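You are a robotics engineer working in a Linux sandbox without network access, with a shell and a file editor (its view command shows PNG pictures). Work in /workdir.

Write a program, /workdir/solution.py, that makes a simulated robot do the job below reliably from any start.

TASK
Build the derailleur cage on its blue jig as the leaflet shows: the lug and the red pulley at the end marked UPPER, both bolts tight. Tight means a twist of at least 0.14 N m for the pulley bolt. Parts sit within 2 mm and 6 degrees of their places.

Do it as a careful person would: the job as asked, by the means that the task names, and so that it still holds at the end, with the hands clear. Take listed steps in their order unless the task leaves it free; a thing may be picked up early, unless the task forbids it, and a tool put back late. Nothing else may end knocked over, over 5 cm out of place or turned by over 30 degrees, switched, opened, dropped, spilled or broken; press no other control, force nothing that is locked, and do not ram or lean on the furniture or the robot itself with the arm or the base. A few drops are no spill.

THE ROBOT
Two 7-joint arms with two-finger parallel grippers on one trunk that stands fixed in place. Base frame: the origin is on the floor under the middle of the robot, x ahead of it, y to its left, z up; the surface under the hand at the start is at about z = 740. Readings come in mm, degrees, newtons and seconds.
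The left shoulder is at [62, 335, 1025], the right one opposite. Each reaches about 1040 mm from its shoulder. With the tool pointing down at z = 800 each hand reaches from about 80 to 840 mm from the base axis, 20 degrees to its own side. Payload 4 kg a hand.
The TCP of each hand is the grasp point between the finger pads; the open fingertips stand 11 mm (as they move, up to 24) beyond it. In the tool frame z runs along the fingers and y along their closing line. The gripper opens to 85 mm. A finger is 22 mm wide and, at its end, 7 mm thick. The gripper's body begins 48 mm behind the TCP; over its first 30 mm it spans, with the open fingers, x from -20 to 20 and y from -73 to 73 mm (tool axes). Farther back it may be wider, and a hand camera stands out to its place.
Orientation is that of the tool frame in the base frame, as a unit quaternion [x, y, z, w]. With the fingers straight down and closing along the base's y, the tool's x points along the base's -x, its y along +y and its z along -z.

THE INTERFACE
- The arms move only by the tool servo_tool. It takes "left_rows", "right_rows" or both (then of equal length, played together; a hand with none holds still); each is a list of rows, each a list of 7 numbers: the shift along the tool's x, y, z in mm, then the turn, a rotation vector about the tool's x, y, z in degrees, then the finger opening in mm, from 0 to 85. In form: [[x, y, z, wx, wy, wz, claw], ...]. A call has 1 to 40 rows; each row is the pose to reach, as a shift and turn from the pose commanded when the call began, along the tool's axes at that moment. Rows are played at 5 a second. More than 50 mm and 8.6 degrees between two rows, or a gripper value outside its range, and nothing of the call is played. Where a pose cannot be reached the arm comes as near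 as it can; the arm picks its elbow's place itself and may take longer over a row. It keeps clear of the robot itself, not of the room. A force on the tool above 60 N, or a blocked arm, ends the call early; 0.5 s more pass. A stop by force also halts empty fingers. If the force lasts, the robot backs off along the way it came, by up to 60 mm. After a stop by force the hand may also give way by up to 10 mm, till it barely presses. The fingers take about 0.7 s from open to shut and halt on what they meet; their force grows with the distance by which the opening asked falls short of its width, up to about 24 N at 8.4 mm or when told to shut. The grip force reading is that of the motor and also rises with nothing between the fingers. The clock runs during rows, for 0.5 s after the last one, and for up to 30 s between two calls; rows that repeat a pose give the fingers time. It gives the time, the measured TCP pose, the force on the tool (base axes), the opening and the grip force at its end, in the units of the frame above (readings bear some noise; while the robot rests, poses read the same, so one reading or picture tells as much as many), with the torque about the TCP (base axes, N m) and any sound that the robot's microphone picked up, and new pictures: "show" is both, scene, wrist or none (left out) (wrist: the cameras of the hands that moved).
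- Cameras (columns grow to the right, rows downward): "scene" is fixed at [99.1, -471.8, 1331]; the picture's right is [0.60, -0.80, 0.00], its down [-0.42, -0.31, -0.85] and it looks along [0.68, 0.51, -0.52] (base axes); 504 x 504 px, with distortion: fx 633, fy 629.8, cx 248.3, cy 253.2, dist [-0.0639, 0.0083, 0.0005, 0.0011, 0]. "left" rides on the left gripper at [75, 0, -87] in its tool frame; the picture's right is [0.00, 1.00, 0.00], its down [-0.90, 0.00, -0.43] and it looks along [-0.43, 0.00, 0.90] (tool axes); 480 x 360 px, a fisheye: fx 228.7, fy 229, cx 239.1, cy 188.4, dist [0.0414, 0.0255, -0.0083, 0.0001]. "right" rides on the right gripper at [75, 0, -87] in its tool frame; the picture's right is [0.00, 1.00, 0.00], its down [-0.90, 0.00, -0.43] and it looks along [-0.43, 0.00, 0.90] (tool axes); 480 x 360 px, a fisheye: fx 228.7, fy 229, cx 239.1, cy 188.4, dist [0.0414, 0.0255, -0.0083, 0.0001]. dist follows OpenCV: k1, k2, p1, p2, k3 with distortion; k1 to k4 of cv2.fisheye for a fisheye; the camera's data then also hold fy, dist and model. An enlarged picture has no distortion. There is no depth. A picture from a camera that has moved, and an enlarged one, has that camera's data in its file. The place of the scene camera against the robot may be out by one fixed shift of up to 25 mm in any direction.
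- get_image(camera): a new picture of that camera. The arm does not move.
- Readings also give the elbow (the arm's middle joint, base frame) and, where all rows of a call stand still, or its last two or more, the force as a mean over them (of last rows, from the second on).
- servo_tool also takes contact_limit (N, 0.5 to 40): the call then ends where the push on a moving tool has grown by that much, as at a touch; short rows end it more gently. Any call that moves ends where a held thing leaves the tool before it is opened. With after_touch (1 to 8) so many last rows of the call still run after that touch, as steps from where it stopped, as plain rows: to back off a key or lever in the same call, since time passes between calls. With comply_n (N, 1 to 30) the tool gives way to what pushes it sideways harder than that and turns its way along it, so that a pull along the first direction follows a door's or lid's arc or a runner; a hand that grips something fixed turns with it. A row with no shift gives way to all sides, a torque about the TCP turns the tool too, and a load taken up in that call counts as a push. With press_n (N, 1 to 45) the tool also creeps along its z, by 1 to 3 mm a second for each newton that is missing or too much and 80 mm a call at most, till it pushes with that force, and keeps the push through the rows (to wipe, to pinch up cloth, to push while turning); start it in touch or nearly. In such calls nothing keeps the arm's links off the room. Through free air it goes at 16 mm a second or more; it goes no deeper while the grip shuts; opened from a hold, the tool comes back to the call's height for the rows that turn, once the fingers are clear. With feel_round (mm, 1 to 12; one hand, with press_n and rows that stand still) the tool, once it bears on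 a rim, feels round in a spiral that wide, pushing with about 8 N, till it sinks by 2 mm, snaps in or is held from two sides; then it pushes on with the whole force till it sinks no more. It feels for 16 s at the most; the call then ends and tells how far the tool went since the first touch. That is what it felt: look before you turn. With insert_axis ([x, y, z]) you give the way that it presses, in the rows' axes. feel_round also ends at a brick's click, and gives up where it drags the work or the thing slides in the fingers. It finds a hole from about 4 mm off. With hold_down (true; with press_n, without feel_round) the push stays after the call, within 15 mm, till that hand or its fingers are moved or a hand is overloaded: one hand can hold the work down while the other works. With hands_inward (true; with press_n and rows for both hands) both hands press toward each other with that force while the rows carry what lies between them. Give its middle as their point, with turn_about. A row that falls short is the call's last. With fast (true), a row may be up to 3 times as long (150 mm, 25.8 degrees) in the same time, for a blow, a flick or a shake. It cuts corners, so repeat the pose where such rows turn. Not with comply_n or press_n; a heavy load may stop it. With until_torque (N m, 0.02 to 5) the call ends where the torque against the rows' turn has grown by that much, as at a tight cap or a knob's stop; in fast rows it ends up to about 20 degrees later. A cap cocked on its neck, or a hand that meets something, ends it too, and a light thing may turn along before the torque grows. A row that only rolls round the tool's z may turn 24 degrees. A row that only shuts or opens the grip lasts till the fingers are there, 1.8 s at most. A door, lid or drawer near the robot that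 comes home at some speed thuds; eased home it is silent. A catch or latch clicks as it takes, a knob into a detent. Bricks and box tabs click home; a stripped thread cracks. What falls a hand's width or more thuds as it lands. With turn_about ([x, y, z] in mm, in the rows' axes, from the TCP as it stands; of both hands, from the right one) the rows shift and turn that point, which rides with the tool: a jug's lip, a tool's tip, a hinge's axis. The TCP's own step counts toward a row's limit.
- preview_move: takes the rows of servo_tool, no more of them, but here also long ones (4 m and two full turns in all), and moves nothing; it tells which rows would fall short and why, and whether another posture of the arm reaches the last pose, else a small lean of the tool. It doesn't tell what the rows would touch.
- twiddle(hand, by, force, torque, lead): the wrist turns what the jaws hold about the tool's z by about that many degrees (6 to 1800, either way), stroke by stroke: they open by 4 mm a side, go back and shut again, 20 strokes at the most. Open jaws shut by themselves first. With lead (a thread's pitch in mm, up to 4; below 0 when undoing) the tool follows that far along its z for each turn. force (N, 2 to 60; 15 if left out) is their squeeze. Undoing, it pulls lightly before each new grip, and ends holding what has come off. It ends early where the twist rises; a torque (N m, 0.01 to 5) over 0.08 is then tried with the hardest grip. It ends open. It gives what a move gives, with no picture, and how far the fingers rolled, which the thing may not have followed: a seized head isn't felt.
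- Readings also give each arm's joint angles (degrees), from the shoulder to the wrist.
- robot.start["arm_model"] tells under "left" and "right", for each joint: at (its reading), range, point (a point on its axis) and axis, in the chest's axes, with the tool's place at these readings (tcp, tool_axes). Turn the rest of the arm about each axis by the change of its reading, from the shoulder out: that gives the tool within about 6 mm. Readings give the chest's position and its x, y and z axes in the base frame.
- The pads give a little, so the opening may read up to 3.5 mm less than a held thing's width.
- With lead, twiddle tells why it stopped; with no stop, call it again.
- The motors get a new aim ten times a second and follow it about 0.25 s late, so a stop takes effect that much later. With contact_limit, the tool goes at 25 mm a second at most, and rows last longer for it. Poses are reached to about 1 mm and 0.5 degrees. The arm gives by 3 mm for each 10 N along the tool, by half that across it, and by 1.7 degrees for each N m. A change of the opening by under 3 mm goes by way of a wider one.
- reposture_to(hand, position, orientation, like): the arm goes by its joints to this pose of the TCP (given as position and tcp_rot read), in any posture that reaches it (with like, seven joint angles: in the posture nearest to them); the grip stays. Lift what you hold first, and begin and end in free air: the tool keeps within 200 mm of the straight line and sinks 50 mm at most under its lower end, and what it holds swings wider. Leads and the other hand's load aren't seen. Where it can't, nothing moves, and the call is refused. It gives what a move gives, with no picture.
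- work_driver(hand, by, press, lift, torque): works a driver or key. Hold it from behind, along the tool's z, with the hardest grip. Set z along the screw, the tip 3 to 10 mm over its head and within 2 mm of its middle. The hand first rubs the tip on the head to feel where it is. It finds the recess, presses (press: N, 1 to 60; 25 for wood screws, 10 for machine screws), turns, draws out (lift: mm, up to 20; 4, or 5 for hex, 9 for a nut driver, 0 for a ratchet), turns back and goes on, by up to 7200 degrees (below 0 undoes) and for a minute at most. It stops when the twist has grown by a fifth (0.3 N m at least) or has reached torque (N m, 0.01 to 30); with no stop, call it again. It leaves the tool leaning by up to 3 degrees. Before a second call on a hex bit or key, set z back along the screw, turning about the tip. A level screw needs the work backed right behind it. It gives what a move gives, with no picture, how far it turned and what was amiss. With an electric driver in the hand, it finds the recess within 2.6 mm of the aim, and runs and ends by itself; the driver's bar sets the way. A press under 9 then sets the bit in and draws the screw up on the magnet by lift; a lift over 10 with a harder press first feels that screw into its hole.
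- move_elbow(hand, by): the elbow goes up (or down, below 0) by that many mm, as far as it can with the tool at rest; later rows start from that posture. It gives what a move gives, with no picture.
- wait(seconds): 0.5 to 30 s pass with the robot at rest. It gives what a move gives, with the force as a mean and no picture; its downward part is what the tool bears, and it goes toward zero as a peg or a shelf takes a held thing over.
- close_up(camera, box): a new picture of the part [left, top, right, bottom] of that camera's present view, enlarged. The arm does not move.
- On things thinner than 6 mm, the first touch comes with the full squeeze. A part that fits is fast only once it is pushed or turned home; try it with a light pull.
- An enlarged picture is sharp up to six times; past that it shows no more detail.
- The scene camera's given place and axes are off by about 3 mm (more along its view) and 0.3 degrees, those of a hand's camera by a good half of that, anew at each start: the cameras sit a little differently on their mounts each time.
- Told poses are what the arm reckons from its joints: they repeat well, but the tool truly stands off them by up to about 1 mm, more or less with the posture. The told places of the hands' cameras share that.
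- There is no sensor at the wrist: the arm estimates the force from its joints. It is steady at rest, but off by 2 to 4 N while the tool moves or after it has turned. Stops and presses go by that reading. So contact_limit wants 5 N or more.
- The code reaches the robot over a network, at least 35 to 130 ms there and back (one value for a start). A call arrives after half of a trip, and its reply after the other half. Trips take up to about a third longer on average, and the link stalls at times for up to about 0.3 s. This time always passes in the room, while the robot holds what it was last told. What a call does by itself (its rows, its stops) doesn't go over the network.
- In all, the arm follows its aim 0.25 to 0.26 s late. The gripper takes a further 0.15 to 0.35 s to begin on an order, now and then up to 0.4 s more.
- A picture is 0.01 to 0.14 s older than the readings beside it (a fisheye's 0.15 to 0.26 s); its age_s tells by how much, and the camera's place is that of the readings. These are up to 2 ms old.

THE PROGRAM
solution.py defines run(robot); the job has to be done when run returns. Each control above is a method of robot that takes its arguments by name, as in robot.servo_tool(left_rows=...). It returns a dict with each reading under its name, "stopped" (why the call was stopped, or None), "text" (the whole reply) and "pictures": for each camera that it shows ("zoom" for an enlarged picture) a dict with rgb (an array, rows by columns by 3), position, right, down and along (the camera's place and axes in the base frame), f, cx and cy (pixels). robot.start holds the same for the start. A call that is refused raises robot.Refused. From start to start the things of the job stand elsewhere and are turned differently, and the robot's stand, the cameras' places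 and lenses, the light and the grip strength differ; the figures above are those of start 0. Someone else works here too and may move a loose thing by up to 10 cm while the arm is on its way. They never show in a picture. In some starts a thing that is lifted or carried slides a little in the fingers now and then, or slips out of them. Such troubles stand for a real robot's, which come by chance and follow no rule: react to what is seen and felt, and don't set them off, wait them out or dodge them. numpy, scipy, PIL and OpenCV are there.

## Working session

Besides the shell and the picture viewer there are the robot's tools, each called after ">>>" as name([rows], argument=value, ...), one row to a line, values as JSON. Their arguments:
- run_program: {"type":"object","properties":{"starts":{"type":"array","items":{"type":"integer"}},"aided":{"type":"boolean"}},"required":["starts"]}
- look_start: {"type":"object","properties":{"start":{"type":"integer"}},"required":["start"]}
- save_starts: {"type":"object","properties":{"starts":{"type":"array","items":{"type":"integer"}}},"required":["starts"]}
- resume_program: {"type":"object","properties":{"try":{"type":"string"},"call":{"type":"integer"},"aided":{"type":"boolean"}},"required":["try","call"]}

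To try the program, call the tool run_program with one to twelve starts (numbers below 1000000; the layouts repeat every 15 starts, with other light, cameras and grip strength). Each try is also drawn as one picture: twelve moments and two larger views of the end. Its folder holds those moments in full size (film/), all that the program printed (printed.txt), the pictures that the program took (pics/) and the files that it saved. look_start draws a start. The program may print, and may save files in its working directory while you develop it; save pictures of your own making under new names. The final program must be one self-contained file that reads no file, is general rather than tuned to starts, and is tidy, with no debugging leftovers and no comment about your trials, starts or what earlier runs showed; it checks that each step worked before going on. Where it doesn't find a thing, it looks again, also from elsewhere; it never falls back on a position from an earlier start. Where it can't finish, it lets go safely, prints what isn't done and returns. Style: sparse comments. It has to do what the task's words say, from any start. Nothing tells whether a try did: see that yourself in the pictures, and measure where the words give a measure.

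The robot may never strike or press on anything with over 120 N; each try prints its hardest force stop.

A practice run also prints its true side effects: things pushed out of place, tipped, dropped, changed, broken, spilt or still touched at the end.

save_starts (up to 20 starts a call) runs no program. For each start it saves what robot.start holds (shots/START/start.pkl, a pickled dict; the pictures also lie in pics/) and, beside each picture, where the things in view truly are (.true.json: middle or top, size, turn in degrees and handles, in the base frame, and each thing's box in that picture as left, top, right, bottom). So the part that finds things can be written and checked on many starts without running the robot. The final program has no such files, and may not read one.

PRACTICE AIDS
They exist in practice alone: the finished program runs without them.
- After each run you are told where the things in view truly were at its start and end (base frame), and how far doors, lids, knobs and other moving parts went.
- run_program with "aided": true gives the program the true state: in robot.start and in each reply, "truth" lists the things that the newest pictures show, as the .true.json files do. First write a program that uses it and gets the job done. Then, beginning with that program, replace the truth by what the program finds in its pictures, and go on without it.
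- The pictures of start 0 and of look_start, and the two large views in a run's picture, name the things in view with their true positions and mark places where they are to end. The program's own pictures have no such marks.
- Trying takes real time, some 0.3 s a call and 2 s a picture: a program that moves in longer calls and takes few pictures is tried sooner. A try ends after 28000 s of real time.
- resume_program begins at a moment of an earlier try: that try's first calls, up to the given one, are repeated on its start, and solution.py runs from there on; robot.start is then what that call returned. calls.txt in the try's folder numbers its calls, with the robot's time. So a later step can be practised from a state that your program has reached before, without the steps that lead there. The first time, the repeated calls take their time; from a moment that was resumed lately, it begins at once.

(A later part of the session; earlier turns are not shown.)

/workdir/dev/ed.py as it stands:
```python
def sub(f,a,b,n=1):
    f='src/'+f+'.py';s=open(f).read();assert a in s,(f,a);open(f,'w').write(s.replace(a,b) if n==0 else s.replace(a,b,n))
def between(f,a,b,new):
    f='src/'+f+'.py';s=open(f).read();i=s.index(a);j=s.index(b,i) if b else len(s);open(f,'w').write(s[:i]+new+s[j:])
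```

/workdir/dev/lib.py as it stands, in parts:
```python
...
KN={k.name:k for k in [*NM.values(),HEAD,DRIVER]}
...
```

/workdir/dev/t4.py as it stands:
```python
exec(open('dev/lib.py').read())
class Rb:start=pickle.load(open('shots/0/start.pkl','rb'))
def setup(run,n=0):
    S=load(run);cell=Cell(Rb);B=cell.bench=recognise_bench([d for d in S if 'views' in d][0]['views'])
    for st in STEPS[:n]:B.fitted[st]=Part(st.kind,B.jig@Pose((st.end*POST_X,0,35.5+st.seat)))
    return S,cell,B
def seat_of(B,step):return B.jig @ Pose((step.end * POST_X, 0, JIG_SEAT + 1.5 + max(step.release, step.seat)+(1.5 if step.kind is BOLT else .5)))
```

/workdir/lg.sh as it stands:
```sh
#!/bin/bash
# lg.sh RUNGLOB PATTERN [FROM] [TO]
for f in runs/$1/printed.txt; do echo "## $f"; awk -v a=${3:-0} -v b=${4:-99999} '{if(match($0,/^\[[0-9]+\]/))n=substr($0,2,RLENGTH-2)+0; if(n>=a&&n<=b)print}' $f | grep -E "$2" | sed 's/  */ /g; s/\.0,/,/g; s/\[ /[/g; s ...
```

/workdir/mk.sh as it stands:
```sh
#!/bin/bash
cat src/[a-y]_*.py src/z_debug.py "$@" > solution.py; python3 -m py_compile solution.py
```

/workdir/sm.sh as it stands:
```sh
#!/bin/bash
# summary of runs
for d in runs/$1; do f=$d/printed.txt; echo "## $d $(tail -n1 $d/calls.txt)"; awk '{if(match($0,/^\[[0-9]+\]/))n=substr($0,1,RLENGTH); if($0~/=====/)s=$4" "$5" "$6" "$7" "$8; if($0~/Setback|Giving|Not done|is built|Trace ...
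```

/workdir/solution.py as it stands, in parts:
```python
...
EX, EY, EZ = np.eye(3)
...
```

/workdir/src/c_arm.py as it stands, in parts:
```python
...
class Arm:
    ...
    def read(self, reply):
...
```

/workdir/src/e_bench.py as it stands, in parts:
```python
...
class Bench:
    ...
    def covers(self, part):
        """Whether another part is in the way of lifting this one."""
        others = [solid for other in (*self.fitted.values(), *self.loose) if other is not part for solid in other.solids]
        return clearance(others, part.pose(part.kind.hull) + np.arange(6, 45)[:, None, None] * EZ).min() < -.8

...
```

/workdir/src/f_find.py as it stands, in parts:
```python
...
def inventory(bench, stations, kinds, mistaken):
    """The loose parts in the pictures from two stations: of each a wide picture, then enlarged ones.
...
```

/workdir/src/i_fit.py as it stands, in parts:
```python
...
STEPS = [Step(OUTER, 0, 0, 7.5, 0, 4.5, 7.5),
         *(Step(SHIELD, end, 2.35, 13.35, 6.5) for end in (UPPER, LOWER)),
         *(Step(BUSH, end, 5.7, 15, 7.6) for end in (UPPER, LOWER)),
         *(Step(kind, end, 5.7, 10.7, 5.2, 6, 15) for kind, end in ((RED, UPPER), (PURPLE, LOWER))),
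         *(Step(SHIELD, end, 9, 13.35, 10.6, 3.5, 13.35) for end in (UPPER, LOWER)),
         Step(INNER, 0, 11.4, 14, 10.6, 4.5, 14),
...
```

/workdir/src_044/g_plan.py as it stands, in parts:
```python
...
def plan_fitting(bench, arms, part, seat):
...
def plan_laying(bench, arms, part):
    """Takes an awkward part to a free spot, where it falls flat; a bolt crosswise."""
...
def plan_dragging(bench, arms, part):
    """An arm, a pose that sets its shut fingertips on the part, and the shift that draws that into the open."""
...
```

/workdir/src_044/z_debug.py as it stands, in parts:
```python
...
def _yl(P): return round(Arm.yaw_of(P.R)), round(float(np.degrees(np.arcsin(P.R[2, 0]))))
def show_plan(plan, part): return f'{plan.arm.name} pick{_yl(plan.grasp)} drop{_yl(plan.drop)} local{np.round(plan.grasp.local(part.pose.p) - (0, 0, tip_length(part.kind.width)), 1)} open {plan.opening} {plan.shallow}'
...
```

```bash
cd /workdir && cat > dev/t20.py <<'E'
exec(open('dev/t4.py').read())
import time
def note(*a):pass
for a in sys.argv[1:]:
    run,nfit,ns=a.split(':');S,cell,B=setup(run,int(nfit))
    for d in S:
        if d['tag']=='survey' and str(d['n']) in ns.split(','):
            P=inventory(B,d['stations'],[KN[k] for k in d['kinds']],[]);B.loose=P
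            for p in P:
                st=next(s for s in STEPS if s.kind is p.kind and s not in B.fitted)
                print(run,p.kind.name,p.pose.p,'covered',B.covers(p))
                for c,pl in (plan_fitting(B,cell.arms,p,seat_of(B,st)),plan_laying(B,cell.arms,p)):print('  ',round(c,1),pl and show_plan(pl,p))
                t=time.time();g=plan_dragging(B,cell.arms,p);print('   drag',g and (g[0].name,g[1].p,_yl(g[1]),g[2]),round(time.time()-t))
E
python3 dev/t20.py 044_start47:8:302,349 044_start47:1:302,349 & python3 dev/t20.py 044_start31:9:330 044_start31:5:365; wait
```

```text
044_start31 inner plate [553.59  42.43 765.35] covered False
   1.7 right pick(158, -14) drop(89, 10) local[-4.   0.  -7.9] open 28 False
   1.9 left pick(-23, 10) drop(-45, 10) local[ 9.2  0.  -8. ] open 28 False
   drag ('right', array([557.49,  41.18, 793.79]), (30, 15), array([-69.69,  -6.59,   0.  ])) 1
044_start31 red pulley [579.45 111.68 748.34] covered True
   1.8 left pick(-84, 22) drop(-82, 5) local[ 0.   0.  -3.5] open 57.0 False
   2.1 left pick(-89, 10) drop(-45, 10) local[-0.   0.  -3.2] open 57.0 False
   drag ('left', array([578.17, 109.6 , 775.14]), (-60, 15), array([-23.71,  -7.93,   0.  ])) 1
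044_start47 dust shield [583.88   3.2  779.48] covered False
   inf None
   inf None
   drag ('left', array([583.88,  -3.59, 805.55]), (-90, 15), array([-70.,   0.,   0.])) 7
044_start47 dust shield [563.23  -1.76 746.85] covered False
   8.1 left pick(-165, 10) drop(-30, 10) local[-9.2  0.  -0.1] open 28 True
   8.1 left pick(-165, 10) drop(-45, 10) local[-9.2  0.  -0.2] open 28 True
   drag ('right', array([557.91,  -1.37, 772.92]), (30, 15), array([-45.,   0.,   0.])) 1
044_start47 dust shield [583.88   3.2  779.48] covered False
   1.7 left pick(-60, 0) drop(-30, 0) local[ 0.  -0.  -2.2] open 28 False
   1.9 right pick(45, 0) drop(45, 0) local[ 0.  0. -2.] open 28 False
   drag ('left', array([583.57,   2.8 , 805.55]), (-30, 15), array([70., -0.,  0.])) 1
044_start47 dust shield [563.23  -1.76 746.85] covered False
   7.0 left pick(-165, 10) drop(-30, 10) local[-9.2  0.  -0.1] open 28 True
   7.0 left pick(-165, 10) drop(-45, 10) local[-9.2  0.  -0.2] open 28 True
   drag ('right', array([557.91,  -1.37, 772.92]), (30, 15), array([-45.,   0.,   0.])) 1
```

```bash
cd /workdir && python3 - <<'E'
exec(open('dev/ed.py').read())
sub('e_bench',"np.arange(6, 45)[:, None, None] * EZ).min() < -.8","np.arange(2, 45)[:, None, None] * EZ).min() < -.55")
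E
./mk.sh dev/none.py && python3 -m pyflakes solution.py 2>/dev/null | head
```

```text
(no output)
```

>>> run_program(starts=[60,61,62,63,64,65,66,67,68,69,70,71], aided=true)

```text
start 60: the program ran to its end; ended at 995 s after 538 calls; force stops 0; side effects: none; picture: runs/045_start60/film.png
truly, at the start (base frame, mm): outer cage plate middle [651.0, 164.0, 767.0], turned -90.0 degrees; inner cage plate middle [739.0, 167.0, 761.0], turned -95.0 degrees; upper pulley middle [708.0, -165.0, 762.0], turned -90.0 degrees; pulley bush middle [660.0, -165.0, 762.0], turned -90.0 degrees; dust shield middle [626.0, -148.0, 761.0], turned -90.0 degrees; dust shield middle [626.0, -224.0, 761.0], turned -90.0 degrees; lower pulley middle [708.0, -243.0, 762.0], turned -90.0 degrees; pulley bush middle [662.0, -192.0, 750.0], turned -94.0 degrees; dust shield middle [626.0, -186.0, 761.0], turned -90.0 degrees; dust shield middle [626.0, -262.0, 761.0], turned -90.0 degrees; pulley bolt middle [808.0, -134.0, 747.0], turned -80.0 degrees; pulley bolt middle [791.0, -205.0, 755.0], turned -70.0 degrees; nineteen tooth sprocket middle [628.0, -406.0, 788.0], turned 90.0 degrees; hex driver middle [768.0, -253.0, 815.0], turned -90.0 degrees; seventeen tooth sprocket middle [683.0, -406.0, 784.0], turned 90.0 degrees; twenty-five tooth sprocket middle [737.0, -407.0, 801.0], turned 90.0 degrees
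truly, at the end (base frame, mm): outer cage plate middle [691.0, -15.0, 781.0], turned -91.0 degrees; inner cage plate middle [688.0, -19.0, 787.0], turned -91.0 degrees; upper pulley middle [689.0, 27.0, 781.0], turned -49.0 degrees; pulley bush middle [689.0, 27.0, 781.0], turned -73.0 degrees; dust shield middle [689.0, 27.0, 778.0], turned -73.0 degrees; dust shield middle [687.0, -65.0, 778.0], turned -75.0 degrees; lower pulley middle [687.0, -65.0, 781.0], turned 27.0 degrees; pulley bush middle [687.0, -65.0, 781.0], turned -110.0 degrees; dust shield middle [689.0, 27.0, 785.0], turned -73.0 degrees; dust shield middle [687.0, -65.0, 785.0], turned -61.0 degrees; pulley bolt middle [689.0, 26.0, 787.0], turned -52.0 degrees; pulley bolt middle [687.0, -65.0, 787.0], turned 87.0 degrees; fifteen tooth sprocket middle [628.0, -522.0, 780.0], turned 90.0 degrees; nineteen tooth sprocket middle [628.0, -406.0, 788.0], turned 90.0 degrees; twenty-one tooth sprocket middle [683.0, -522.0, 793.0], turned 90.0 degrees; seventeen tooth sprocket middle [683.0, -406.0, 784.0], turned 90.0 degrees
                                                                                                                                                                                                                                                                                                                                                                                                                                                                                                                                                                                                                                                                                                                                                                                                                                                                                                                                                                                                                                                                                                                                                                                                                                                                                                                                     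                                                                                                                                                                                                                                                                                                                                                                                                                                                                                                                                                                                                                                                                                                                                                                                                                                                                                                                                                                                                                                                                                                                                                                                                                                                             .

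start 61: the program ran to its end; ended at 1043 s after 603 calls; force stops 0; side effects: none; picture: runs/045_start61/film.png
truly, at the start (base frame, mm): outer cage plate middle [551.0, 214.0, 767.0], turned -90.0 degrees; inner cage plate middle [619.0, 219.0, 756.0], turned -90.0 degrees; upper pulley middle [608.0, -115.0, 762.0], turned -90.0 degrees; pulley bush middle [560.0, -115.0, 762.0], turned -90.0 degrees; dust shield middle [526.0, -98.0, 761.0], turned -90.0 degrees; dust shield middle [526.0, -174.0, 761.0], turned -90.0 degrees; lower pulley middle [608.0, -193.0, 762.0], turned -90.0 degrees; pulley bush middle [560.0, -195.0, 762.0], turned -90.0 degrees; dust shield middle [526.0, -136.0, 761.0], turned -90.0 degrees; dust shield middle [527.0, -225.0, 755.0], turned -94.0 degrees; pulley bolt middle [764.0, -131.0, 747.0], turned 150.0 degrees; hex driver middle [668.0, -203.0, 815.0], turned -90.0 degrees; nineteen tooth sprocket middle [528.0, -356.0, 788.0], turned 90.0 degrees; seventeen tooth sprocket middle [583.0, -356.0, 784.0], turned 90.0 degrees; twenty-five tooth sprocket middle [637.0, -357.0, 801.0], turned 90.0 degrees; twenty-one tooth sprocket middle [583.0, -472.0, 793.0], turned 90.0 degrees
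truly, at the end (base frame, mm): outer cage plate middle [591.0, 34.0, 781.0], turned -90.0 degrees; inner cage plate middle [588.0, 30.0, 787.0], turned -91.0 degrees; upper pulley middle [589.0, 76.0, 781.0], turned -64.0 degrees; lower pulley middle [588.0, -16.0, 781.0], turned 28.0 degrees; pulley bolt middle [588.0, 76.0, 787.0], turned -64.0 degrees; pulley bolt middle [588.0, -16.0, 787.0], turned 165.0 degrees; fifteen tooth sprocket middle [528.0, -472.0, 780.0], turned 90.0 degrees; nineteen tooth sprocket middle [528.0, -356.0, 788.0], turned 90.0 degrees; twenty-one tooth sprocket middle [583.0, -472.0, 793.0], turned 90.0 degrees; seventeen tooth sprocket middle [583.0, -356.0, 784.0], turned 90.0 degrees; twenty-three tooth sprocket middle [638.0, -472.0, 797.0], turned 90.0 degrees; twenty-five tooth sprocket middle [637.0, -357.0, 801.0], turned 90.0 degrees; thirteen tooth sprocket middle [506.0, -740.0, 765.0], turned -99.0 degrees; hex driver middle [669.0, -213.0, 815.0], turned 71.0 degrees; cassette spacer middle [578.0, -740.0, 765.0], turned -90.0 degrees; cassette spacer middle [506.0, -810.0, 765.0], turned -90.0 degrees
                                                                                                                                                                                                                                                                                                                                                                                                                                                                                                                                                                                                                                                                                                                                                                                                                                                                                                                                                                                                                                                                                                                                                                                                                                                                               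                                                                                                                                                                                                                                                                                                                                                                                                                                                                                                                                                                                                                                                                                                                                                                                                                                                                                                                                                                                                                                                                                                                                                                                                                                                                                                                   .

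start 62: the program ran to its end; ended at 1128 s after 656 calls; force stops 0; side effects: none; picture: runs/045_start62/film.png
truly, at the start (base frame, mm): outer cage plate middle [551.0, 164.0, 767.0], turned -90.0 degrees; inner cage plate middle [668.0, 163.0, 756.0], turned -90.0 degrees; upper pulley middle [608.0, -165.0, 762.0], turned -90.0 degrees; pulley bush middle [562.0, -177.0, 750.0], turned -92.0 degrees; dust shield middle [526.0, -148.0, 761.0], turned -90.0 degrees; dust shield middle [526.0, -224.0, 761.0], turned -90.0 degrees; lower pulley middle [608.0, -243.0, 762.0], turned -90.0 degrees; pulley bush middle [560.0, -245.0, 762.0], turned -90.0 degrees; dust shield middle [526.0, -186.0, 761.0], turned -90.0 degrees; dust shield middle [526.0, -262.0, 761.0], turned -90.0 degrees; hex driver middle [668.0, -253.0, 815.0], turned -90.0 degrees; nineteen tooth sprocket middle [528.0, -406.0, 788.0], turned 90.0 degrees; seventeen tooth sprocket middle [583.0, -406.0, 784.0], turned 90.0 degrees; twenty-five tooth sprocket middle [637.0, -407.0, 801.0], turned 90.0 degrees; fifteen tooth sprocket middle [528.0, -522.0, 780.0], turned 90.0 degrees; twenty-one tooth sprocket middle [583.0, -522.0, 793.0], turned 90.0 degrees
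truly, at the end (base frame, mm): outer cage plate middle [591.0, -15.0, 781.0], turned -91.0 degrees; inner cage plate middle [588.0, -20.0, 787.0], turned 90.0 degrees; upper pulley middle [589.0, 26.0, 781.0], turned -67.0 degrees; lower pulley middle [587.0, -66.0, 781.0], turned 16.0 degrees; pulley bolt middle [587.0, -66.0, 787.0], turned -105.0 degrees; pulley bolt middle [588.0, 26.0, 787.0], turned 154.0 degrees; fifteen tooth sprocket middle [528.0, -522.0, 780.0], turned 90.0 degrees; nineteen tooth sprocket middle [528.0, -406.0, 788.0], turned 90.0 degrees; twenty-one tooth sprocket middle [583.0, -522.0, 793.0], turned 90.0 degrees; seventeen tooth sprocket middle [583.0, -406.0, 784.0], turned 90.0 degrees; twenty-three tooth sprocket middle [638.0, -522.0, 797.0], turned 90.0 degrees; twenty-five tooth sprocket middle [637.0, -407.0, 801.0], turned 90.0 degrees; thirteen tooth sprocket middle [506.0, -790.0, 765.0], turned -99.0 degrees; hex driver middle [668.0, -253.0, 815.0], turned -56.0 degrees; cassette spacer middle [578.0, -790.0, 765.0], turned -90.0 degrees; cassette spacer middle [506.0, -860.0, 765.0], turned -90.0 degrees
                                                                                                                                                                                                                                                                                                                                                                                                                                                                                                                                                                                                                                                                                                                                                                                                                                                                                                                                                                                                                                                                                                                                                                                                                                                                            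                                                                                                                                                                                                                                                                                                                                                                                                                                                                                                                                                                                                                                                                                                                                                                                                                                                                                                                                                                                                                                                                                                                                                                                                                                                                                                                      .

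start 63: the program ran to its end; ended at 919 s after 513 calls; force stops 0; side effects: none; picture: runs/045_start63/film.png
truly, at the start (base frame, mm): outer cage plate middle [651.0, 314.0, 767.0], turned -90.0 degrees; inner cage plate middle [730.0, 314.0, 761.0], turned -94.0 degrees; upper pulley middle [708.0, -15.0, 762.0], turned -90.0 degrees; pulley bush middle [660.0, -15.0, 762.0], turned -90.0 degrees; dust shield middle [626.0, 2.0, 761.0], turned -90.0 degrees; dust shield middle [626.0, -74.0, 761.0], turned -90.0 degrees; lower pulley middle [708.0, -93.0, 762.0], turned -90.0 degrees; pulley bush middle [660.0, -95.0, 762.0], turned -90.0 degrees; dust shield middle [626.0, -36.0, 761.0], turned -90.0 degrees; dust shield middle [626.0, -112.0, 761.0], turned -90.0 degrees; pulley bolt middle [840.0, 62.0, 747.0], turned -108.0 degrees; nineteen tooth sprocket middle [628.0, -256.0, 788.0], turned 90.0 degrees; hex driver middle [768.0, -103.0, 815.0], turned -90.0 degrees; seventeen tooth sprocket middle [683.0, -256.0, 784.0], turned 90.0 degrees; twenty-five tooth sprocket middle [737.0, -257.0, 801.0], turned 90.0 degrees; fifteen tooth sprocket middle [628.0, -372.0, 780.0], turned 90.0 degrees
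truly, at the end (base frame, mm): outer cage plate middle [691.0, 135.0, 781.0], turned -91.0 degrees; inner cage plate middle [688.0, 130.0, 787.0], turned 89.0 degrees; upper pulley middle [689.0, 177.0, 781.0], turned -17.0 degrees; pulley bush middle [688.0, 176.0, 781.0], turned -73.0 degrees; dust shield middle [688.0, 176.0, 778.0], turned -73.0 degrees; dust shield middle [688.0, 176.0, 785.0], turned -73.0 degrees; lower pulley middle [687.0, 84.0, 781.0], turned -72.0 degrees; pulley bush middle [687.0, 84.0, 781.0], turned -72.0 degrees; dust shield middle [687.0, 84.0, 778.0], turned -72.0 degrees; dust shield middle [688.0, 84.0, 785.0], turned -62.0 degrees; pulley bolt middle [688.0, 176.0, 787.0], turned -78.0 degrees; pulley bolt middle [688.0, 84.0, 787.0], turned 58.0 degrees; fifteen tooth sprocket middle [628.0, -372.0, 780.0], turned 90.0 degrees; nineteen tooth sprocket middle [628.0, -256.0, 788.0], turned 90.0 degrees; twenty-one tooth sprocket middle [683.0, -372.0, 793.0], turned 90.0 degrees; seventeen tooth sprocket middle [683.0, -256.0, 784.0], turned 90.0 degrees
                                                                                                                                                                                                                                                                                                                                                                                                                                                                                                                                                                                                                                                                                                                                                                                                                                                                                                                                                                                                                                                                                                                                                                                                                                                                                                                                      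                                                                                                                                                                                                                                                                                                                                                                                                                                                                                                                                                                                                                                                                                                                                                                                                                                                                                                                                                                                                                                                                                                                                                                                                                                                            .

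start 64: the program ran to its end; ended at 954 s after 505 calls; force stops 0; side effects: none; picture: runs/045_start64/film.png
truly, at the start (base frame, mm): outer cage plate middle [601.0, 214.0, 767.0], turned -90.0 degrees; inner cage plate middle [688.0, 215.0, 761.0], turned -94.0 degrees; upper pulley middle [658.0, -115.0, 762.0], turned -90.0 degrees; pulley bush middle [610.0, -137.0, 750.0], turned 91.0 degrees; dust shield middle [576.0, -98.0, 761.0], turned -90.0 degrees; dust shield middle [576.0, -174.0, 761.0], turned -90.0 degrees; lower pulley middle [658.0, -193.0, 762.0], turned -90.0 degrees; pulley bush middle [604.0, -172.0, 750.0], turned 116.0 degrees; dust shield middle [576.0, -136.0, 761.0], turned -90.0 degrees; dust shield middle [582.0, -246.0, 741.0], turned -91.0 degrees; pulley bolt middle [783.0, -42.0, 747.0], turned -128.0 degrees; pulley bolt middle [774.0, -109.0, 747.0], turned -40.0 degrees; nineteen tooth sprocket middle [578.0, -356.0, 788.0], turned 90.0 degrees; seventeen tooth sprocket middle [633.0, -356.0, 784.0], turned 90.0 degrees; hex driver middle [718.0, -203.0, 815.0], turned -90.0 degrees; twenty-five tooth sprocket middle [687.0, -357.0, 801.0], turned 90.0 degrees
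truly, at the end (base frame, mm): outer cage plate middle [641.0, 35.0, 781.0], turned -90.0 degrees; inner cage plate middle [638.0, 30.0, 787.0], turned -90.0 degrees; upper pulley middle [637.0, 77.0, 781.0], turned -65.0 degrees; lower pulley middle [638.0, -16.0, 781.0], turned 27.0 degrees; pulley bolt middle [638.0, 76.0, 787.0], turned -129.0 degrees; pulley bolt middle [638.0, -16.0, 787.0], turned -40.0 degrees; fifteen tooth sprocket middle [578.0, -472.0, 780.0], turned 90.0 degrees; nineteen tooth sprocket middle [578.0, -356.0, 788.0], turned 90.0 degrees; twenty-one tooth sprocket middle [633.0, -472.0, 793.0], turned 90.0 degrees; seventeen tooth sprocket middle [633.0, -356.0, 784.0], turned 90.0 degrees; twenty-three tooth sprocket middle [688.0, -472.0, 797.0], turned 90.0 degrees; twenty-five tooth sprocket middle [687.0, -357.0, 801.0], turned 90.0 degrees; thirteen tooth sprocket middle [556.0, -740.0, 765.0], turned -99.0 degrees; hex driver middle [718.0, -202.0, 815.0], turned -109.0 degrees; cassette spacer middle [628.0, -740.0, 765.0], turned -90.0 degrees
                                                                                                                                                                                                                                                                                                                                                                                                                                                                                                                                                                                                                                                                                                                                                                                                                                                                                                                                                                                                                                                                                                                                                                                                                                                                                                                                                 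                                                                                                                                                                                                                                                                                                                                                                                                                                                                                                                                                                                                                                                                                                                                                                                                                                                                                                                                                                                                                                                                                                                                                                                                                                                 .

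start 65: the program ran to its end; ended at 1242 s after 799 calls; force stops 0; side effects: none; picture: runs/045_start65/film.png
truly, at the start (base frame, mm): outer cage plate middle [601.0, 213.0, 767.0], turned -90.0 degrees; inner cage plate middle [709.0, 219.0, 761.0], turned -91.0 degrees; upper pulley middle [658.0, -115.0, 762.0], turned -90.0 degrees; pulley bush middle [611.0, -127.0, 750.0], turned -92.0 degrees; dust shield middle [576.0, -98.0, 761.0], turned -90.0 degrees; dust shield middle [576.0, -174.0, 761.0], turned -90.0 degrees; lower pulley middle [658.0, -193.0, 762.0], turned -90.0 degrees; pulley bush middle [608.0, -161.0, 750.0], turned -88.0 degrees; dust shield middle [576.0, -136.0, 761.0], turned -94.0 degrees; dust shield middle [607.0, -218.0, 749.0], turned -87.0 degrees; pulley bolt middle [802.0, -32.0, 747.0], turned 22.0 degrees; pulley bolt middle [809.0, -121.0, 747.0], turned 97.0 degrees; nineteen tooth sprocket middle [578.0, -357.0, 788.0], turned 90.0 degrees; hex driver middle [718.0, -203.0, 815.0], turned -90.0 degrees; seventeen tooth sprocket middle [633.0, -357.0, 784.0], turned 90.0 degrees; twenty-five tooth sprocket middle [687.0, -357.0, 801.0], turned 90.0 degrees
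truly, at the end (base frame, mm): outer cage plate middle [641.0, 35.0, 781.0], turned -90.0 degrees; inner cage plate middle [638.0, 30.0, 787.0], turned -90.0 degrees; upper pulley middle [638.0, 76.0, 781.0], turned -65.0 degrees; lower pulley middle [639.0, -15.0, 781.0], turned 25.0 degrees; pulley bolt middle [638.0, 76.0, 787.0], turned -8.0 degrees; pulley bolt middle [638.0, -16.0, 787.0], turned 127.0 degrees; fifteen tooth sprocket middle [578.0, -472.0, 780.0], turned 90.0 degrees; nineteen tooth sprocket middle [578.0, -357.0, 788.0], turned 90.0 degrees; twenty-one tooth sprocket middle [633.0, -472.0, 793.0], turned 90.0 degrees; seventeen tooth sprocket middle [633.0, -357.0, 784.0], turned 90.0 degrees; twenty-three tooth sprocket middle [688.0, -472.0, 797.0], turned 90.0 degrees; twenty-five tooth sprocket middle [687.0, -357.0, 801.0], turned 90.0 degrees; thirteen tooth sprocket middle [556.0, -740.0, 765.0], turned -99.0 degrees; hex driver middle [717.0, -202.0, 816.0], turned -113.0 degrees; cassette spacer middle [628.0, -740.0, 765.0], turned -90.0 degrees
                                                                                                                                                                                                                                                                                                                                                                                                                                                                                                                                                                                                                                                                                                                                                                                                                                                                                                                                                                                                                                                                                                                                                                                                                                                                                                                                                   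                                                                                                                                                                                                                                                                                                                                                                                                                                                                                                                                                                                                                                                                                                                                                                                                                                                                                                                                                                                                                                                                                                                                                                                                                                               .

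start 66: the program ran to its end; ended at 2910 s after 3085 calls; force stops 0; side effects: none; picture: runs/045_start66/film.png
truly, at the start (base frame, mm): outer cage plate middle [601.0, 164.0, 767.0], turned -90.0 degrees; inner cage plate middle [690.0, 167.0, 761.0], turned -93.0 degrees; upper pulley middle [658.0, -165.0, 762.0], turned -90.0 degrees; pulley bush middle [610.0, -165.0, 762.0], turned -90.0 degrees; dust shield middle [576.0, -148.0, 761.0], turned -90.0 degrees; dust shield middle [576.0, -224.0, 761.0], turned -90.0 degrees; lower pulley middle [658.0, -243.0, 762.0], turned -90.0 degrees; pulley bush middle [610.0, -245.0, 762.0], turned -90.0 degrees; dust shield middle [576.0, -186.0, 761.0], turned -90.0 degrees; dust shield middle [579.0, -273.0, 756.0], turned -96.0 degrees; pulley bolt middle [734.0, -80.0, 747.0], turned -23.0 degrees; pulley bolt middle [801.0, -179.0, 747.0], turned 130.0 degrees; nineteen tooth sprocket middle [578.0, -406.0, 788.0], turned 90.0 degrees; hex driver middle [718.0, -253.0, 815.0], turned -90.0 degrees; seventeen tooth sprocket middle [633.0, -406.0, 784.0], turned 90.0 degrees; twenty-five tooth sprocket middle [687.0, -407.0, 801.0], turned 90.0 degrees
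truly, at the end (base frame, mm): outer cage plate middle [641.0, -16.0, 781.0], turned -91.0 degrees; inner cage plate middle [690.0, 167.0, 761.0], turned -93.0 degrees; upper pulley middle [639.0, 26.0, 781.0], turned -45.0 degrees; pulley bush middle [639.0, 26.0, 781.0], turned -70.0 degrees; dust shield middle [639.0, 26.0, 785.0], turned -71.0 degrees; dust shield middle [637.0, -66.0, 778.0], turned -70.0 degrees; lower pulley middle [637.0, -67.0, 781.0], turned -97.0 degrees; pulley bush middle [637.0, -66.0, 781.0], turned -90.0 degrees; dust shield middle [639.0, 26.0, 778.0], turned -70.0 degrees; pulley bolt middle [734.0, -80.0, 747.0], turned -23.0 degrees; pulley bolt middle [801.0, -179.0, 747.0], turned 130.0 degrees; fifteen tooth sprocket middle [578.0, -522.0, 780.0], turned 90.0 degrees; nineteen tooth sprocket middle [578.0, -406.0, 788.0], turned 90.0 degrees; twenty-one tooth sprocket middle [633.0, -522.0, 793.0], turned 90.0 degrees; seventeen tooth sprocket middle [633.0, -406.0, 784.0], turned 90.0 degrees; twenty-three tooth sprocket middle [688.0, -522.0, 797.0], turned 90.0 degrees
                                                                                                                                                                                                                                                                                                                                                                                                                                                                                                                                                                                                                                                                                                                                                                                                                                                                                                                                                                                                                                                                                                                                                                                                                                                                                                                  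                                                                                                                                                                                                                                                                                                                                                                                                                                                                                                                                                                                                                                                                                                                                                                                                                                                                                                                                                                                                                                                                                                                                                                                                                                                                                .

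start 67: the program ran to its end; ended at 1084 s after 604 calls; force stops 0; side effects: none; picture: runs/045_start67/film.png
truly, at the start (base frame, mm): outer cage plate middle [601.0, 214.0, 767.0], turned -90.0 degrees; inner cage plate middle [693.0, 215.0, 761.0], turned -90.0 degrees; upper pulley middle [658.0, -115.0, 762.0], turned -90.0 degrees; pulley bush middle [711.0, -111.0, 750.0], turned -90.0 degrees; dust shield middle [576.0, -98.0, 761.0], turned -90.0 degrees; dust shield middle [576.0, -174.0, 761.0], turned -90.0 degrees; lower pulley middle [658.0, -193.0, 762.0], turned -90.0 degrees; pulley bush middle [610.0, -195.0, 762.0], turned -90.0 degrees; dust shield middle [576.0, -136.0, 761.0], turned -90.0 degrees; dust shield middle [576.0, -212.0, 761.0], turned -90.0 degrees; pulley bolt middle [806.0, -116.0, 747.0], turned 100.0 degrees; nineteen tooth sprocket middle [578.0, -356.0, 788.0], turned 90.0 degrees; hex driver middle [718.0, -203.0, 815.0], turned -90.0 degrees; seventeen tooth sprocket middle [633.0, -356.0, 784.0], turned 90.0 degrees; twenty-five tooth sprocket middle [687.0, -357.0, 801.0], turned 90.0 degrees; fifteen tooth sprocket middle [578.0, -472.0, 780.0], turned 90.0 degrees
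truly, at the end (base frame, mm): outer cage plate middle [641.0, 34.0, 781.0], turned -90.0 degrees; inner cage plate middle [637.0, 30.0, 787.0], turned -90.0 degrees; upper pulley middle [637.0, 76.0, 781.0], turned -64.0 degrees; lower pulley middle [638.0, -16.0, 781.0], turned 15.0 degrees; pulley bolt middle [638.0, -16.0, 787.0], turned -17.0 degrees; pulley bolt middle [638.0, 76.0, 787.0], turned 119.0 degrees; fifteen tooth sprocket middle [578.0, -472.0, 780.0], turned 90.0 degrees; nineteen tooth sprocket middle [578.0, -356.0, 788.0], turned 90.0 degrees; twenty-one tooth sprocket middle [633.0, -472.0, 793.0], turned 90.0 degrees; seventeen tooth sprocket middle [633.0, -356.0, 784.0], turned 90.0 degrees; twenty-three tooth sprocket middle [688.0, -472.0, 797.0], turned 90.0 degrees; twenty-five tooth sprocket middle [687.0, -357.0, 801.0], turned 90.0 degrees; thirteen tooth sprocket middle [556.0, -740.0, 765.0], turned -99.0 degrees; hex driver middle [718.0, -203.0, 815.0], turned -20.0 degrees; cassette spacer middle [628.0, -740.0, 765.0], turned -90.0 degrees
                                                                                                                                                                                                                                                                                                                                                                                                                                                                                                                                                                                                                                                                                                                                                                                                                                                                                                                                                                                                                                                                                                                                                                                                                                                                                                                                                   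                                                                                                                                                                                                                                                                                                                                                                                                                                                                                                                                                                                                                                                                                                                                                                                                                                                                                                                                                                                                                                                                                                                                                                                                                                               .

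start 68: the program ran to its end; ended at 1091 s after 559 calls; force stops 0; side effects: none; picture: runs/045_start68/film.png
truly, at the start (base frame, mm): outer cage plate middle [651.0, 214.0, 767.0], turned -90.0 degrees; inner cage plate middle [743.0, 215.0, 761.0], turned -90.0 degrees; upper pulley middle [708.0, -115.0, 762.0], turned -90.0 degrees; pulley bush middle [659.0, -100.0, 750.0], turned -84.0 degrees; dust shield middle [626.0, -98.0, 761.0], turned -90.0 degrees; dust shield middle [626.0, -174.0, 761.0], turned -90.0 degrees; lower pulley middle [708.0, -193.0, 762.0], turned -90.0 degrees; pulley bush middle [660.0, -195.0, 762.0], turned -90.0 degrees; dust shield middle [643.0, -132.0, 749.0], turned -91.0 degrees; dust shield middle [626.0, -212.0, 761.0], turned -90.0 degrees; pulley bolt middle [756.0, -108.0, 755.0], turned 179.0 degrees; pulley bolt middle [775.0, -152.0, 755.0], turned 146.0 degrees; nineteen tooth sprocket middle [628.0, -356.0, 788.0], turned 90.0 degrees; seventeen tooth sprocket middle [683.0, -356.0, 784.0], turned 90.0 degrees; fifteen tooth sprocket middle [628.0, -472.0, 780.0], turned 90.0 degrees; twenty-five tooth sprocket middle [737.0, -357.0, 801.0], turned 90.0 degrees
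truly, at the end (base frame, mm): outer cage plate middle [658.0, 44.0, 769.0], turned -149.0 degrees; inner cage plate middle [651.0, 42.0, 773.0], turned -149.0 degrees; upper pulley middle [689.0, 68.0, 784.0], turned -124.0 degrees; lower pulley middle [615.0, 22.0, 752.0], turned -46.0 degrees; pulley bolt middle [688.0, 65.0, 788.0], turned 123.0 degrees; pulley bolt middle [614.0, 20.0, 758.0], turned 104.0 degrees; fifteen tooth sprocket middle [628.0, -472.0, 780.0], turned 90.0 degrees; nineteen tooth sprocket middle [628.0, -356.0, 788.0], turned 90.0 degrees; twenty-one tooth sprocket middle [683.0, -472.0, 793.0], turned 90.0 degrees; seventeen tooth sprocket middle [683.0, -356.0, 784.0], turned 90.0 degrees; twenty-three tooth sprocket middle [738.0, -472.0, 797.0], turned 90.0 degrees; twenty-five tooth sprocket middle [737.0, -357.0, 801.0], turned 90.0 degrees; thirteen tooth sprocket middle [606.0, -740.0, 765.0], turned -99.0 degrees
                                                                                                                                                                                                                                                                                                                                                                                                                                                                                                                                                                                                                                                                                                                                                                                                                                                                                                                                                                                                                                                                                                                                                                                                                                                                                                                                                                                                                                                                                      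                                                                                                                                                                                                                                                                                                                                                                                                                                                                                                                                                                                                                                                                                                                                                                                                                                                                                                                                                                                                                                                                                                            .

start 69: the program ran to its end; ended at 963 s after 503 calls; force stops 0; side effects: none; picture: runs/045_start69/film.png
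truly, at the start (base frame, mm): outer cage plate middle [651.0, 114.0, 767.0], turned -90.0 degrees; inner cage plate middle [738.0, 114.0, 761.0], turned -92.0 degrees; upper pulley middle [708.0, -215.0, 762.0], turned -90.0 degrees; pulley bush middle [660.0, -215.0, 762.0], turned -90.0 degrees; dust shield middle [626.0, -198.0, 761.0], turned -90.0 degrees; dust shield middle [626.0, -274.0, 761.0], turned -90.0 degrees; lower pulley middle [708.0, -293.0, 762.0], turned -90.0 degrees; pulley bush middle [660.0, -295.0, 762.0], turned -90.0 degrees; dust shield middle [626.0, -236.0, 761.0], turned -90.0 degrees; dust shield middle [626.0, -312.0, 761.0], turned -90.0 degrees; pulley bolt middle [757.0, -91.0, 747.0], turned -149.0 degrees; pulley bolt middle [758.0, -219.0, 755.0], turned -91.0 degrees; nineteen tooth sprocket middle [628.0, -456.0, 788.0], turned 90.0 degrees; hex driver middle [768.0, -303.0, 815.0], turned -90.0 degrees; seventeen tooth sprocket middle [683.0, -456.0, 784.0], turned 90.0 degrees; twenty-five tooth sprocket middle [737.0, -457.0, 801.0], turned 90.0 degrees
truly, at the end (base frame, mm): outer cage plate middle [691.0, -65.0, 781.0], turned -89.0 degrees; inner cage plate middle [689.0, -70.0, 787.0], turned -89.0 degrees; upper pulley middle [687.0, -24.0, 781.0], turned -46.0 degrees; lower pulley middle [689.0, -116.0, 781.0], turned 29.0 degrees; pulley bolt middle [688.0, -24.0, 787.0], turned -132.0 degrees; pulley bolt middle [689.0, -116.0, 787.0], turned -75.0 degrees; fifteen tooth sprocket middle [628.0, -572.0, 780.0], turned 90.0 degrees; nineteen tooth sprocket middle [628.0, -456.0, 788.0], turned 90.0 degrees; twenty-one tooth sprocket middle [683.0, -572.0, 793.0], turned 90.0 degrees; seventeen tooth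 sprocket middle [683.0, -456.0, 784.0], turned 90.0 degrees; twenty-three tooth sprocket middle [738.0, -572.0, 797.0], turned 90.0 degrees; twenty-five tooth sprocket middle [737.0, -457.0, 801.0], turned 90.0 degrees; thirteen tooth sprocket middle [606.0, -840.0, 765.0], turned -99.0 degrees
                                                                                                                                                                                                                                                                                                                                                                                                                                                                                                                                                                                                                                                                                                                                                                                                                                                                                                                                                                                                                                                                                                                                                                                                                                                                                                                                                                                                                                                                                                                                                                                                                                                                                                                                                                                                                                                                                                                                                                                                                                                                                                                                                                                       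                                                                                                                                                                                                                                                                                                                                                                                                           .

start 70: the program ran to its end; ended at 1028 s after 626 calls; force stops 0; side effects: none; picture: runs/045_start70/film.png
truly, at the start (base frame, mm): outer cage plate middle [601.0, 313.0, 767.0], turned -90.0 degrees; inner cage plate middle [698.0, 314.0, 761.0], turned -87.0 degrees; upper pulley middle [658.0, -15.0, 762.0], turned -90.0 degrees; pulley bush middle [610.0, -15.0, 762.0], turned -90.0 degrees; dust shield middle [576.0, 2.0, 761.0], turned -90.0 degrees; dust shield middle [576.0, -74.0, 761.0], turned -90.0 degrees; lower pulley middle [658.0, -93.0, 762.0], turned -90.0 degrees; pulley bush middle [610.0, -95.0, 762.0], turned -90.0 degrees; dust shield middle [576.0, -36.0, 761.0], turned -90.0 degrees; dust shield middle [576.0, -112.0, 761.0], turned -89.0 degrees; pulley bolt middle [740.0, 66.0, 747.0], turned -81.0 degrees; pulley bolt middle [759.0, -34.0, 747.0], turned -26.0 degrees; nineteen tooth sprocket middle [578.0, -257.0, 788.0], turned 90.0 degrees; seventeen tooth sprocket middle [633.0, -257.0, 784.0], turned 90.0 degrees; hex driver middle [718.0, -103.0, 815.0], turned -90.0 degrees; twenty-five tooth sprocket middle [687.0, -257.0, 801.0], turned 90.0 degrees
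truly, at the end (base frame, mm): outer cage plate middle [641.0, 135.0, 781.0], turned -91.0 degrees; inner cage plate middle [638.0, 130.0, 787.0], turned -91.0 degrees; upper pulley middle [639.0, 176.0, 781.0], turned -16.0 degrees; lower pulley middle [638.0, 84.0, 781.0], turned -73.0 degrees; pulley bolt middle [638.0, 176.0, 787.0], turned -95.0 degrees; pulley bolt middle [637.0, 84.0, 787.0], turned -46.0 degrees; fifteen tooth sprocket middle [578.0, -372.0, 780.0], turned 90.0 degrees; nineteen tooth sprocket middle [578.0, -257.0, 788.0], turned 90.0 degrees; twenty-one tooth sprocket middle [633.0, -372.0, 793.0], turned 90.0 degrees; seventeen tooth sprocket middle [633.0, -257.0, 784.0], turned 90.0 degrees; twenty-three tooth sprocket middle [688.0, -372.0, 797.0], turned 90.0 degrees; twenty-five tooth sprocket middle [687.0, -257.0, 801.0], turned 90.0 degrees; thirteen tooth sprocket middle [556.0, -640.0, 765.0], turned -99.0 degrees; hex driver middle [718.0, -102.0, 815.0], turned -110.0 degrees; cassette spacer middle [628.0, -640.0, 765.0], turned -90.0 degrees
                                                                                                                                                                                                                                                                                                                                                                                                                                                                                                                                                                                                                                                                                                                                                                                                                                                                                                                                                                                                                                                                                                                                                                                                                                                                                                                                               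                                                                                                                                                                                                                                                                                                                                                                                                                                                                                                                                                                                                                                                                                                                                                                                                                                                                                                                                                                                                                                                                                                                                                                                                                                                   .

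start 71: the program ran to its end; ended at 1040 s after 549 calls; force stops 0; side effects: none; picture: runs/045_start71/film.png
truly, at the start (base frame, mm): outer cage plate middle [601.0, 214.0, 767.0], turned -90.0 degrees; inner cage plate middle [679.0, 216.0, 761.0], turned -97.0 degrees; upper pulley middle [658.0, -115.0, 762.0], turned -90.0 degrees; pulley bush middle [609.0, -130.0, 750.0], turned -88.0 degrees; dust shield middle [576.0, -98.0, 761.0], turned -90.0 degrees; dust shield middle [576.0, -174.0, 761.0], turned -90.0 degrees; lower pulley middle [658.0, -193.0, 762.0], turned -90.0 degrees; pulley bush middle [709.0, -159.0, 750.0], turned -68.0 degrees; dust shield middle [576.0, -136.0, 761.0], turned -90.0 degrees; dust shield middle [576.0, -212.0, 761.0], turned -90.0 degrees; pulley bolt middle [725.0, -72.0, 747.0], turned -72.0 degrees; pulley bolt middle [798.0, -165.0, 747.0], turned 172.0 degrees; nineteen tooth sprocket middle [578.0, -356.0, 788.0], turned 90.0 degrees; hex driver middle [718.0, -203.0, 815.0], turned -90.0 degrees; seventeen tooth sprocket middle [633.0, -356.0, 784.0], turned 90.0 degrees; twenty-five tooth sprocket middle [687.0, -357.0, 801.0], turned 90.0 degrees
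truly, at the end (base frame, mm): outer cage plate middle [641.0, 35.0, 781.0], turned -90.0 degrees; inner cage plate middle [638.0, 30.0, 787.0], turned -90.0 degrees; upper pulley middle [637.0, 76.0, 781.0], turned -66.0 degrees; lower pulley middle [639.0, -16.0, 781.0], turned 27.0 degrees; pulley bolt middle [639.0, -16.0, 787.0], turned -105.0 degrees; pulley bolt middle [638.0, 76.0, 787.0], turned -113.0 degrees; fifteen tooth sprocket middle [578.0, -472.0, 780.0], turned 90.0 degrees; nineteen tooth sprocket middle [578.0, -356.0, 788.0], turned 90.0 degrees; twenty-one tooth sprocket middle [633.0, -472.0, 793.0], turned 90.0 degrees; seventeen tooth sprocket middle [633.0, -356.0, 784.0], turned 90.0 degrees; twenty-three tooth sprocket middle [688.0, -472.0, 797.0], turned 90.0 degrees; twenty-five tooth sprocket middle [687.0, -357.0, 801.0], turned 90.0 degrees; thirteen tooth sprocket middle [556.0, -740.0, 765.0], turned -99.0 degrees; hex driver middle [717.0, -202.0, 816.0], turned -102.0 degrees; cassette spacer middle [628.0, -740.0, 765.0], turned -90.0 degrees
                                                                                                                                                                                                                                                                                                                                                                                                                                                                                                                                                                                                                                                                                                                                                                                                                                                                                                                                                                                                                                                                                                                                                                                                                                                                                                                                                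                                                                                                                                                                                                                                                                                                                                                                                                                                                                                                                                                                                                                                                                                                                                                                                                                                                                                                                                                                                                                                                                                                                                                                                                                                                  .
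```

```bash
cd /workdir; H=9 W=110 ./sm.sh '045_*'
```

```text
## runs/045_start60 538 995.0 s servo_tool
[398] Setback: the bolt is not where it was seen.
[526] [526] servo_tool heard: thud | stopped in row 8 (right hand): the held thing left the tool; the commande
[526] Setback: the driver is no longer in the fingers.
2 [526] Setback: the fingers missed the driver.
[532] Not done: tightening the bolt at LOWER; tightening the bolt at UPPER; putting the driver back; checking 
## runs/045_start61 603 1042.9 s servo_tool
[383] [383] servo_tool stopped in row 12 (right hand): the held thing left the tool; the commanded pose is now
[463] A bolt is tight, at about 0.30 N m.
[558] A bolt is tight, at about 0.40 N m.
[602] The cage is built and both bolts are tight.
## runs/045_start62 656 1127.6 s servo_tool
[250] [250] servo_tool left hand out of reach, approached as far as the arm can: row 2 (row 2: joint 6 at its 
[287] Setback: the bolt is not where it was seen.
[512] A bolt is tight, at about 0.28 N m.
[631] A bolt is tight, at about 0.44 N m.
[655] The cage is built and both bolts are tight.
## runs/045_start63 513 919.2 s servo_tool
[498] Giving up: the bit is jammed in a bolt.
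[509] Not done: tightening the bolt at LOWER; tightening the bolt at UPPER; putting the driver back; checking 
## runs/045_start64 505 954.2 s servo_tool
[442] A bolt is tight, at about 0.50 N m.
[480] A bolt is tight, at about 0.45 N m.
[504] The cage is built and both bolts are tight.
## runs/045_start65 799 1242.4 s servo_tool
[135] Setback: the fingers missed the bush.
[141] Setback: the bush is not where it was seen.
[348] Setback: the dust shield lay where the fingers could not take it.
2 [398] Setback: the fingers missed the dust shield.
[580] [580] servo_tool stopped in row 13 (right hand): the held thing left the tool; the commanded pose is now
[711] A bolt is tight, at about 0.39 N m.
[764] A bolt is tight, at about 0.49 N m.
[798] The cage is built and both bolts are tight.
## runs/045_start66 3085 2910.3 s servo_tool
[261] Setback: the dust shield is not where it was seen.
[292] [292] servo_tool stopped in row 5 (right hand): the held thing left the tool; the commanded pose is now 
[292] Setback: the fingers missed the dust shield.
[303] [303] servo_tool stopped in row 3 (right hand): the held thing left the tool; the commanded pose is now 
[303] Setback: the fingers missed the dust shield.
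[321] [321] servo_tool stopped in row 2 (right hand): the held thing left the tool; the commanded pose is now 
[322] Setback: the dust shield is no longer in the fingers.
[389] Setback: the dust shield lay where the fingers could not take it.
[412] Setback: the purple pulley at LOWER has come off.
## runs/045_start67 604 1083.5 s servo_tool
[270] Setback: the fingers missed the bolt.
[284] Setback: the bolt is not where it was seen.
[527] A bolt is tight, at about 0.39 N m.
[586] A bolt is tight, at about 0.26 N m.
[603] The cage is built and both bolts are tight.
## runs/045_start68 559 1090.6 s servo_tool
[228] [228] servo_tool stopped in row 5 (right hand): the held thing left the tool; the commanded pose is now 
[228] Setback: the fingers missed the dust shield.
[234] Setback: the dust shield is not where it was seen.
[269] Setback: the fingers missed the dust shield.
[480] A bolt is tight, at about 0.62 N m.
[533] A bolt is tight, at about 0.73 N m.
3 [550] Setback: the cage is not seen to lie on its jig.
[558] Not done: checking the cage.
## runs/045_start69 503 963.0 s servo_tool
[429] A bolt is tight, at about 0.34 N m.
[468] A bolt is tight, at about 0.36 N m.
[502] The cage is built and both bolts are tight.
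## runs/045_start70 626 1027.8 s servo_tool
[552] A bolt is tight, at about 0.26 N m.
[608] A bolt is tight, at about 0.28 N m.
[625] The cage is built and both bolts are tight.
## runs/045_start71 549 1039.8 s servo_tool
[482] A bolt is tight, at about 0.48 N m.
[514] A bolt is tight, at about 0.53 N m.
[548] The cage is built and both bolts are tight.
```

```bash
cd /workdir && f(){ W=200 ./lg.sh "$1" '.' $2 $3 | grep -v 'turn -\?[0-9]\|touch$' | sed 's/twist \[[^]]*\]/twist/' | cut -c1-140; }; f 045_start63 420 500; f 045_start68 470 550
```

```text
## runs/045_start63/printed.txt
[426] measure [688.48 83.91 794.3 ] [1.35 0.68 -0. ] -0.0 [0.39] 0.73
[428] bit [-0.08 0.43 -0. ] 0.0 0.95 [-0.24 -0.37 90. ]
[431] turn [0.1 0.4 -0.6] [-0.6 0.8 0.1] (out -90 0 774) (pul 75 0 779) (hex -35 0 793)
[432] bit [-0.21 -0.07 -0. ] 0.0 0.82 [-0.04 -0.46 89.37]
[473] twist [0.18 0.05 0.14 0.24 0.09 0.14] 0
[477] drawn [-0.31 -1.17 5.07] [-1.22 1.92 0. ]
[478] turn [-0.3 -1.2 2. ] [-1. -1.5 -0.4] (out -91 0 774) (pul 57 0 779) (hex -91 1 796)
[481] drawn [0.1 -0.5 5.47] [-1. 1.96 0. ]
[482] turn [0.1 -0.5 2.4] [0. -0.3 -1.5] (out -91 0 774) (pul 57 0 779) (hex -90 1 796)
[485] drawn [0.62 -1.78 5.49] [-1.51 5.66 0. ]
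[486] turn [0.6 -1.8 2.4] [0.2 -0.6 -1.4] (out -91 2 773) (pul 57 2 783) (hex -90 1 796)
[489] drawn [0.09 -0.57 5.47] [-1.45 1.89 0. ]
[490] turn [0.1 -0.6 2.4] [-0.1 -0.6 0.7] (out -91 0 774) (pul 57 0 779) (hex -90 1 797)
[493] drawn [0.18 -1.87 5.69] [-1.98 6.53 0. ]
[494] turn [0.2 -1.9 2.6] [1.7 -1. -2.1] (out -91 3 773) (pul 57 3 784) (hex -90 1 796)
[497] drawn [-0.31 -0.69 5.28] [-1.22 1.92 0. ]
[498] turn [-0.3 -0.7 2.2] [-0.4 -0.2 0.2] (out -91 0 774) (pul 57 0 779) (hex -90 1 796)
Giving up: the bit is jammed in a bolt.
## runs/045_start68/printed.txt
[472] drawn [-0.3 1.62 2.9 ] [-0.41 -4.19 0. ]
[473] turn [-0.3 1.6 2.9] [0.7 5.3 -4.3] (out -90 1 774) (pul 159 1 782) (hex -58 0 794)
[476] drawn [1.78 -3.62 7.88] [-1.21 -0.98 0. ]
[477] turn [1.8 -3.6 7.9] [-1.7 -1.4 1.3] (out -91 0 774) (pul 159 0 779) (hex -58 1 798)
[480] bit [-2.53 1.61 0. ] 0.0 0.98 [2.22 -2.98 87.21]
A bolt is tight at about 0.62 N m.
[480] ===== tightening the bolt at UPPER 128.1
[484] measure [687.65 75.56 794.3 ] [-0.53 -0.61 0. ] -0.0 [0.64] 0.88
[486] bit [2.08 4.3 0. ] 0.0 0.8 [-2.15 -1.04 87.22]
[489] turn [-0.2 -0.1 3.2] [-0.2 -0.4 1.2] (out -91 0 774) (pul -178 0 779) (hex -47 0 794)
[490] bit [-0.29 -3.51 0. ] 0.0 0.79 [1.38 -1.2 90.41]
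[494] turn [0.3 -0.1 -1.2] [1.4 0.1 0.6] (out -91 0 774) (pul -178 0 779) (hex -47 0 793)
[495] bit [0.14 0.98 0. ] 0.0 0.78 [0.39 -1.1 89.21]
[499] turn [-0.3 0.4 0.2] [1.3 2.1 1.6] (out -91 0 774) (pul -178 0 779) (hex -47 0 793)
[500] bit [0.07 0.18 0. ] 0.0 0.76 [0.21 -1.04 89.42]
[524] twist [0.77 0.76 0.66] 0.73
[529] drawn [-1.54 -0.34 0.1 ] [-0.36 -1.36 0. ]
[530] turn [-1.5 -0.3 -2.2] [2.8 3.4 2.3] (out -90 0 774) (pul 178 0 779) (hex -100 1 791)
[533] bit [0.74 -0.39 0. ] 1.0 0.77 [1.02 -0.67 89.41]
A bolt is tight at about 0.73 N m.
[533] ===== putting the driver back 129.03
[537] measure [767.05 -203.28 793.5 ] [-2.17 -0.52 0. ] -0.0 [0.77] 0.93
[538] bit [0.11 -0.12 0. ] 0.0 0.82 [0.94 -0.52 89.41]
[541] turn [-0.3 -0. -11.8] [1.8 -1.2 -1.4] (out -149 21 737) (hex -112 0 781)
[541] tube [0. 0. 0.] [-0.34 -0.04 -11.84] [1.8 -1.2 -1.4]
[543] tube end [-0.63 0.24 -44.44] [-2.5 -1.1 1.8]
[545] ===== checking the cage 129.34
[545] plan inner plate [687.38 29.8 786.9 ] True 1.65 left pick(-89 10) drop(-90 10) local[0. -0. -7.2] open 28 False
[550] inspect inner plate [3.33 9.81 -11.08] 0.0 0.06
Setback: the cage is not seen to lie on its jig.
[550] plan inner plate [687.38 29.8 786.9 ] True 0.97 left pick(-89 10) drop(-90 10) local[0. -0. -7.2] open 28 False
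```

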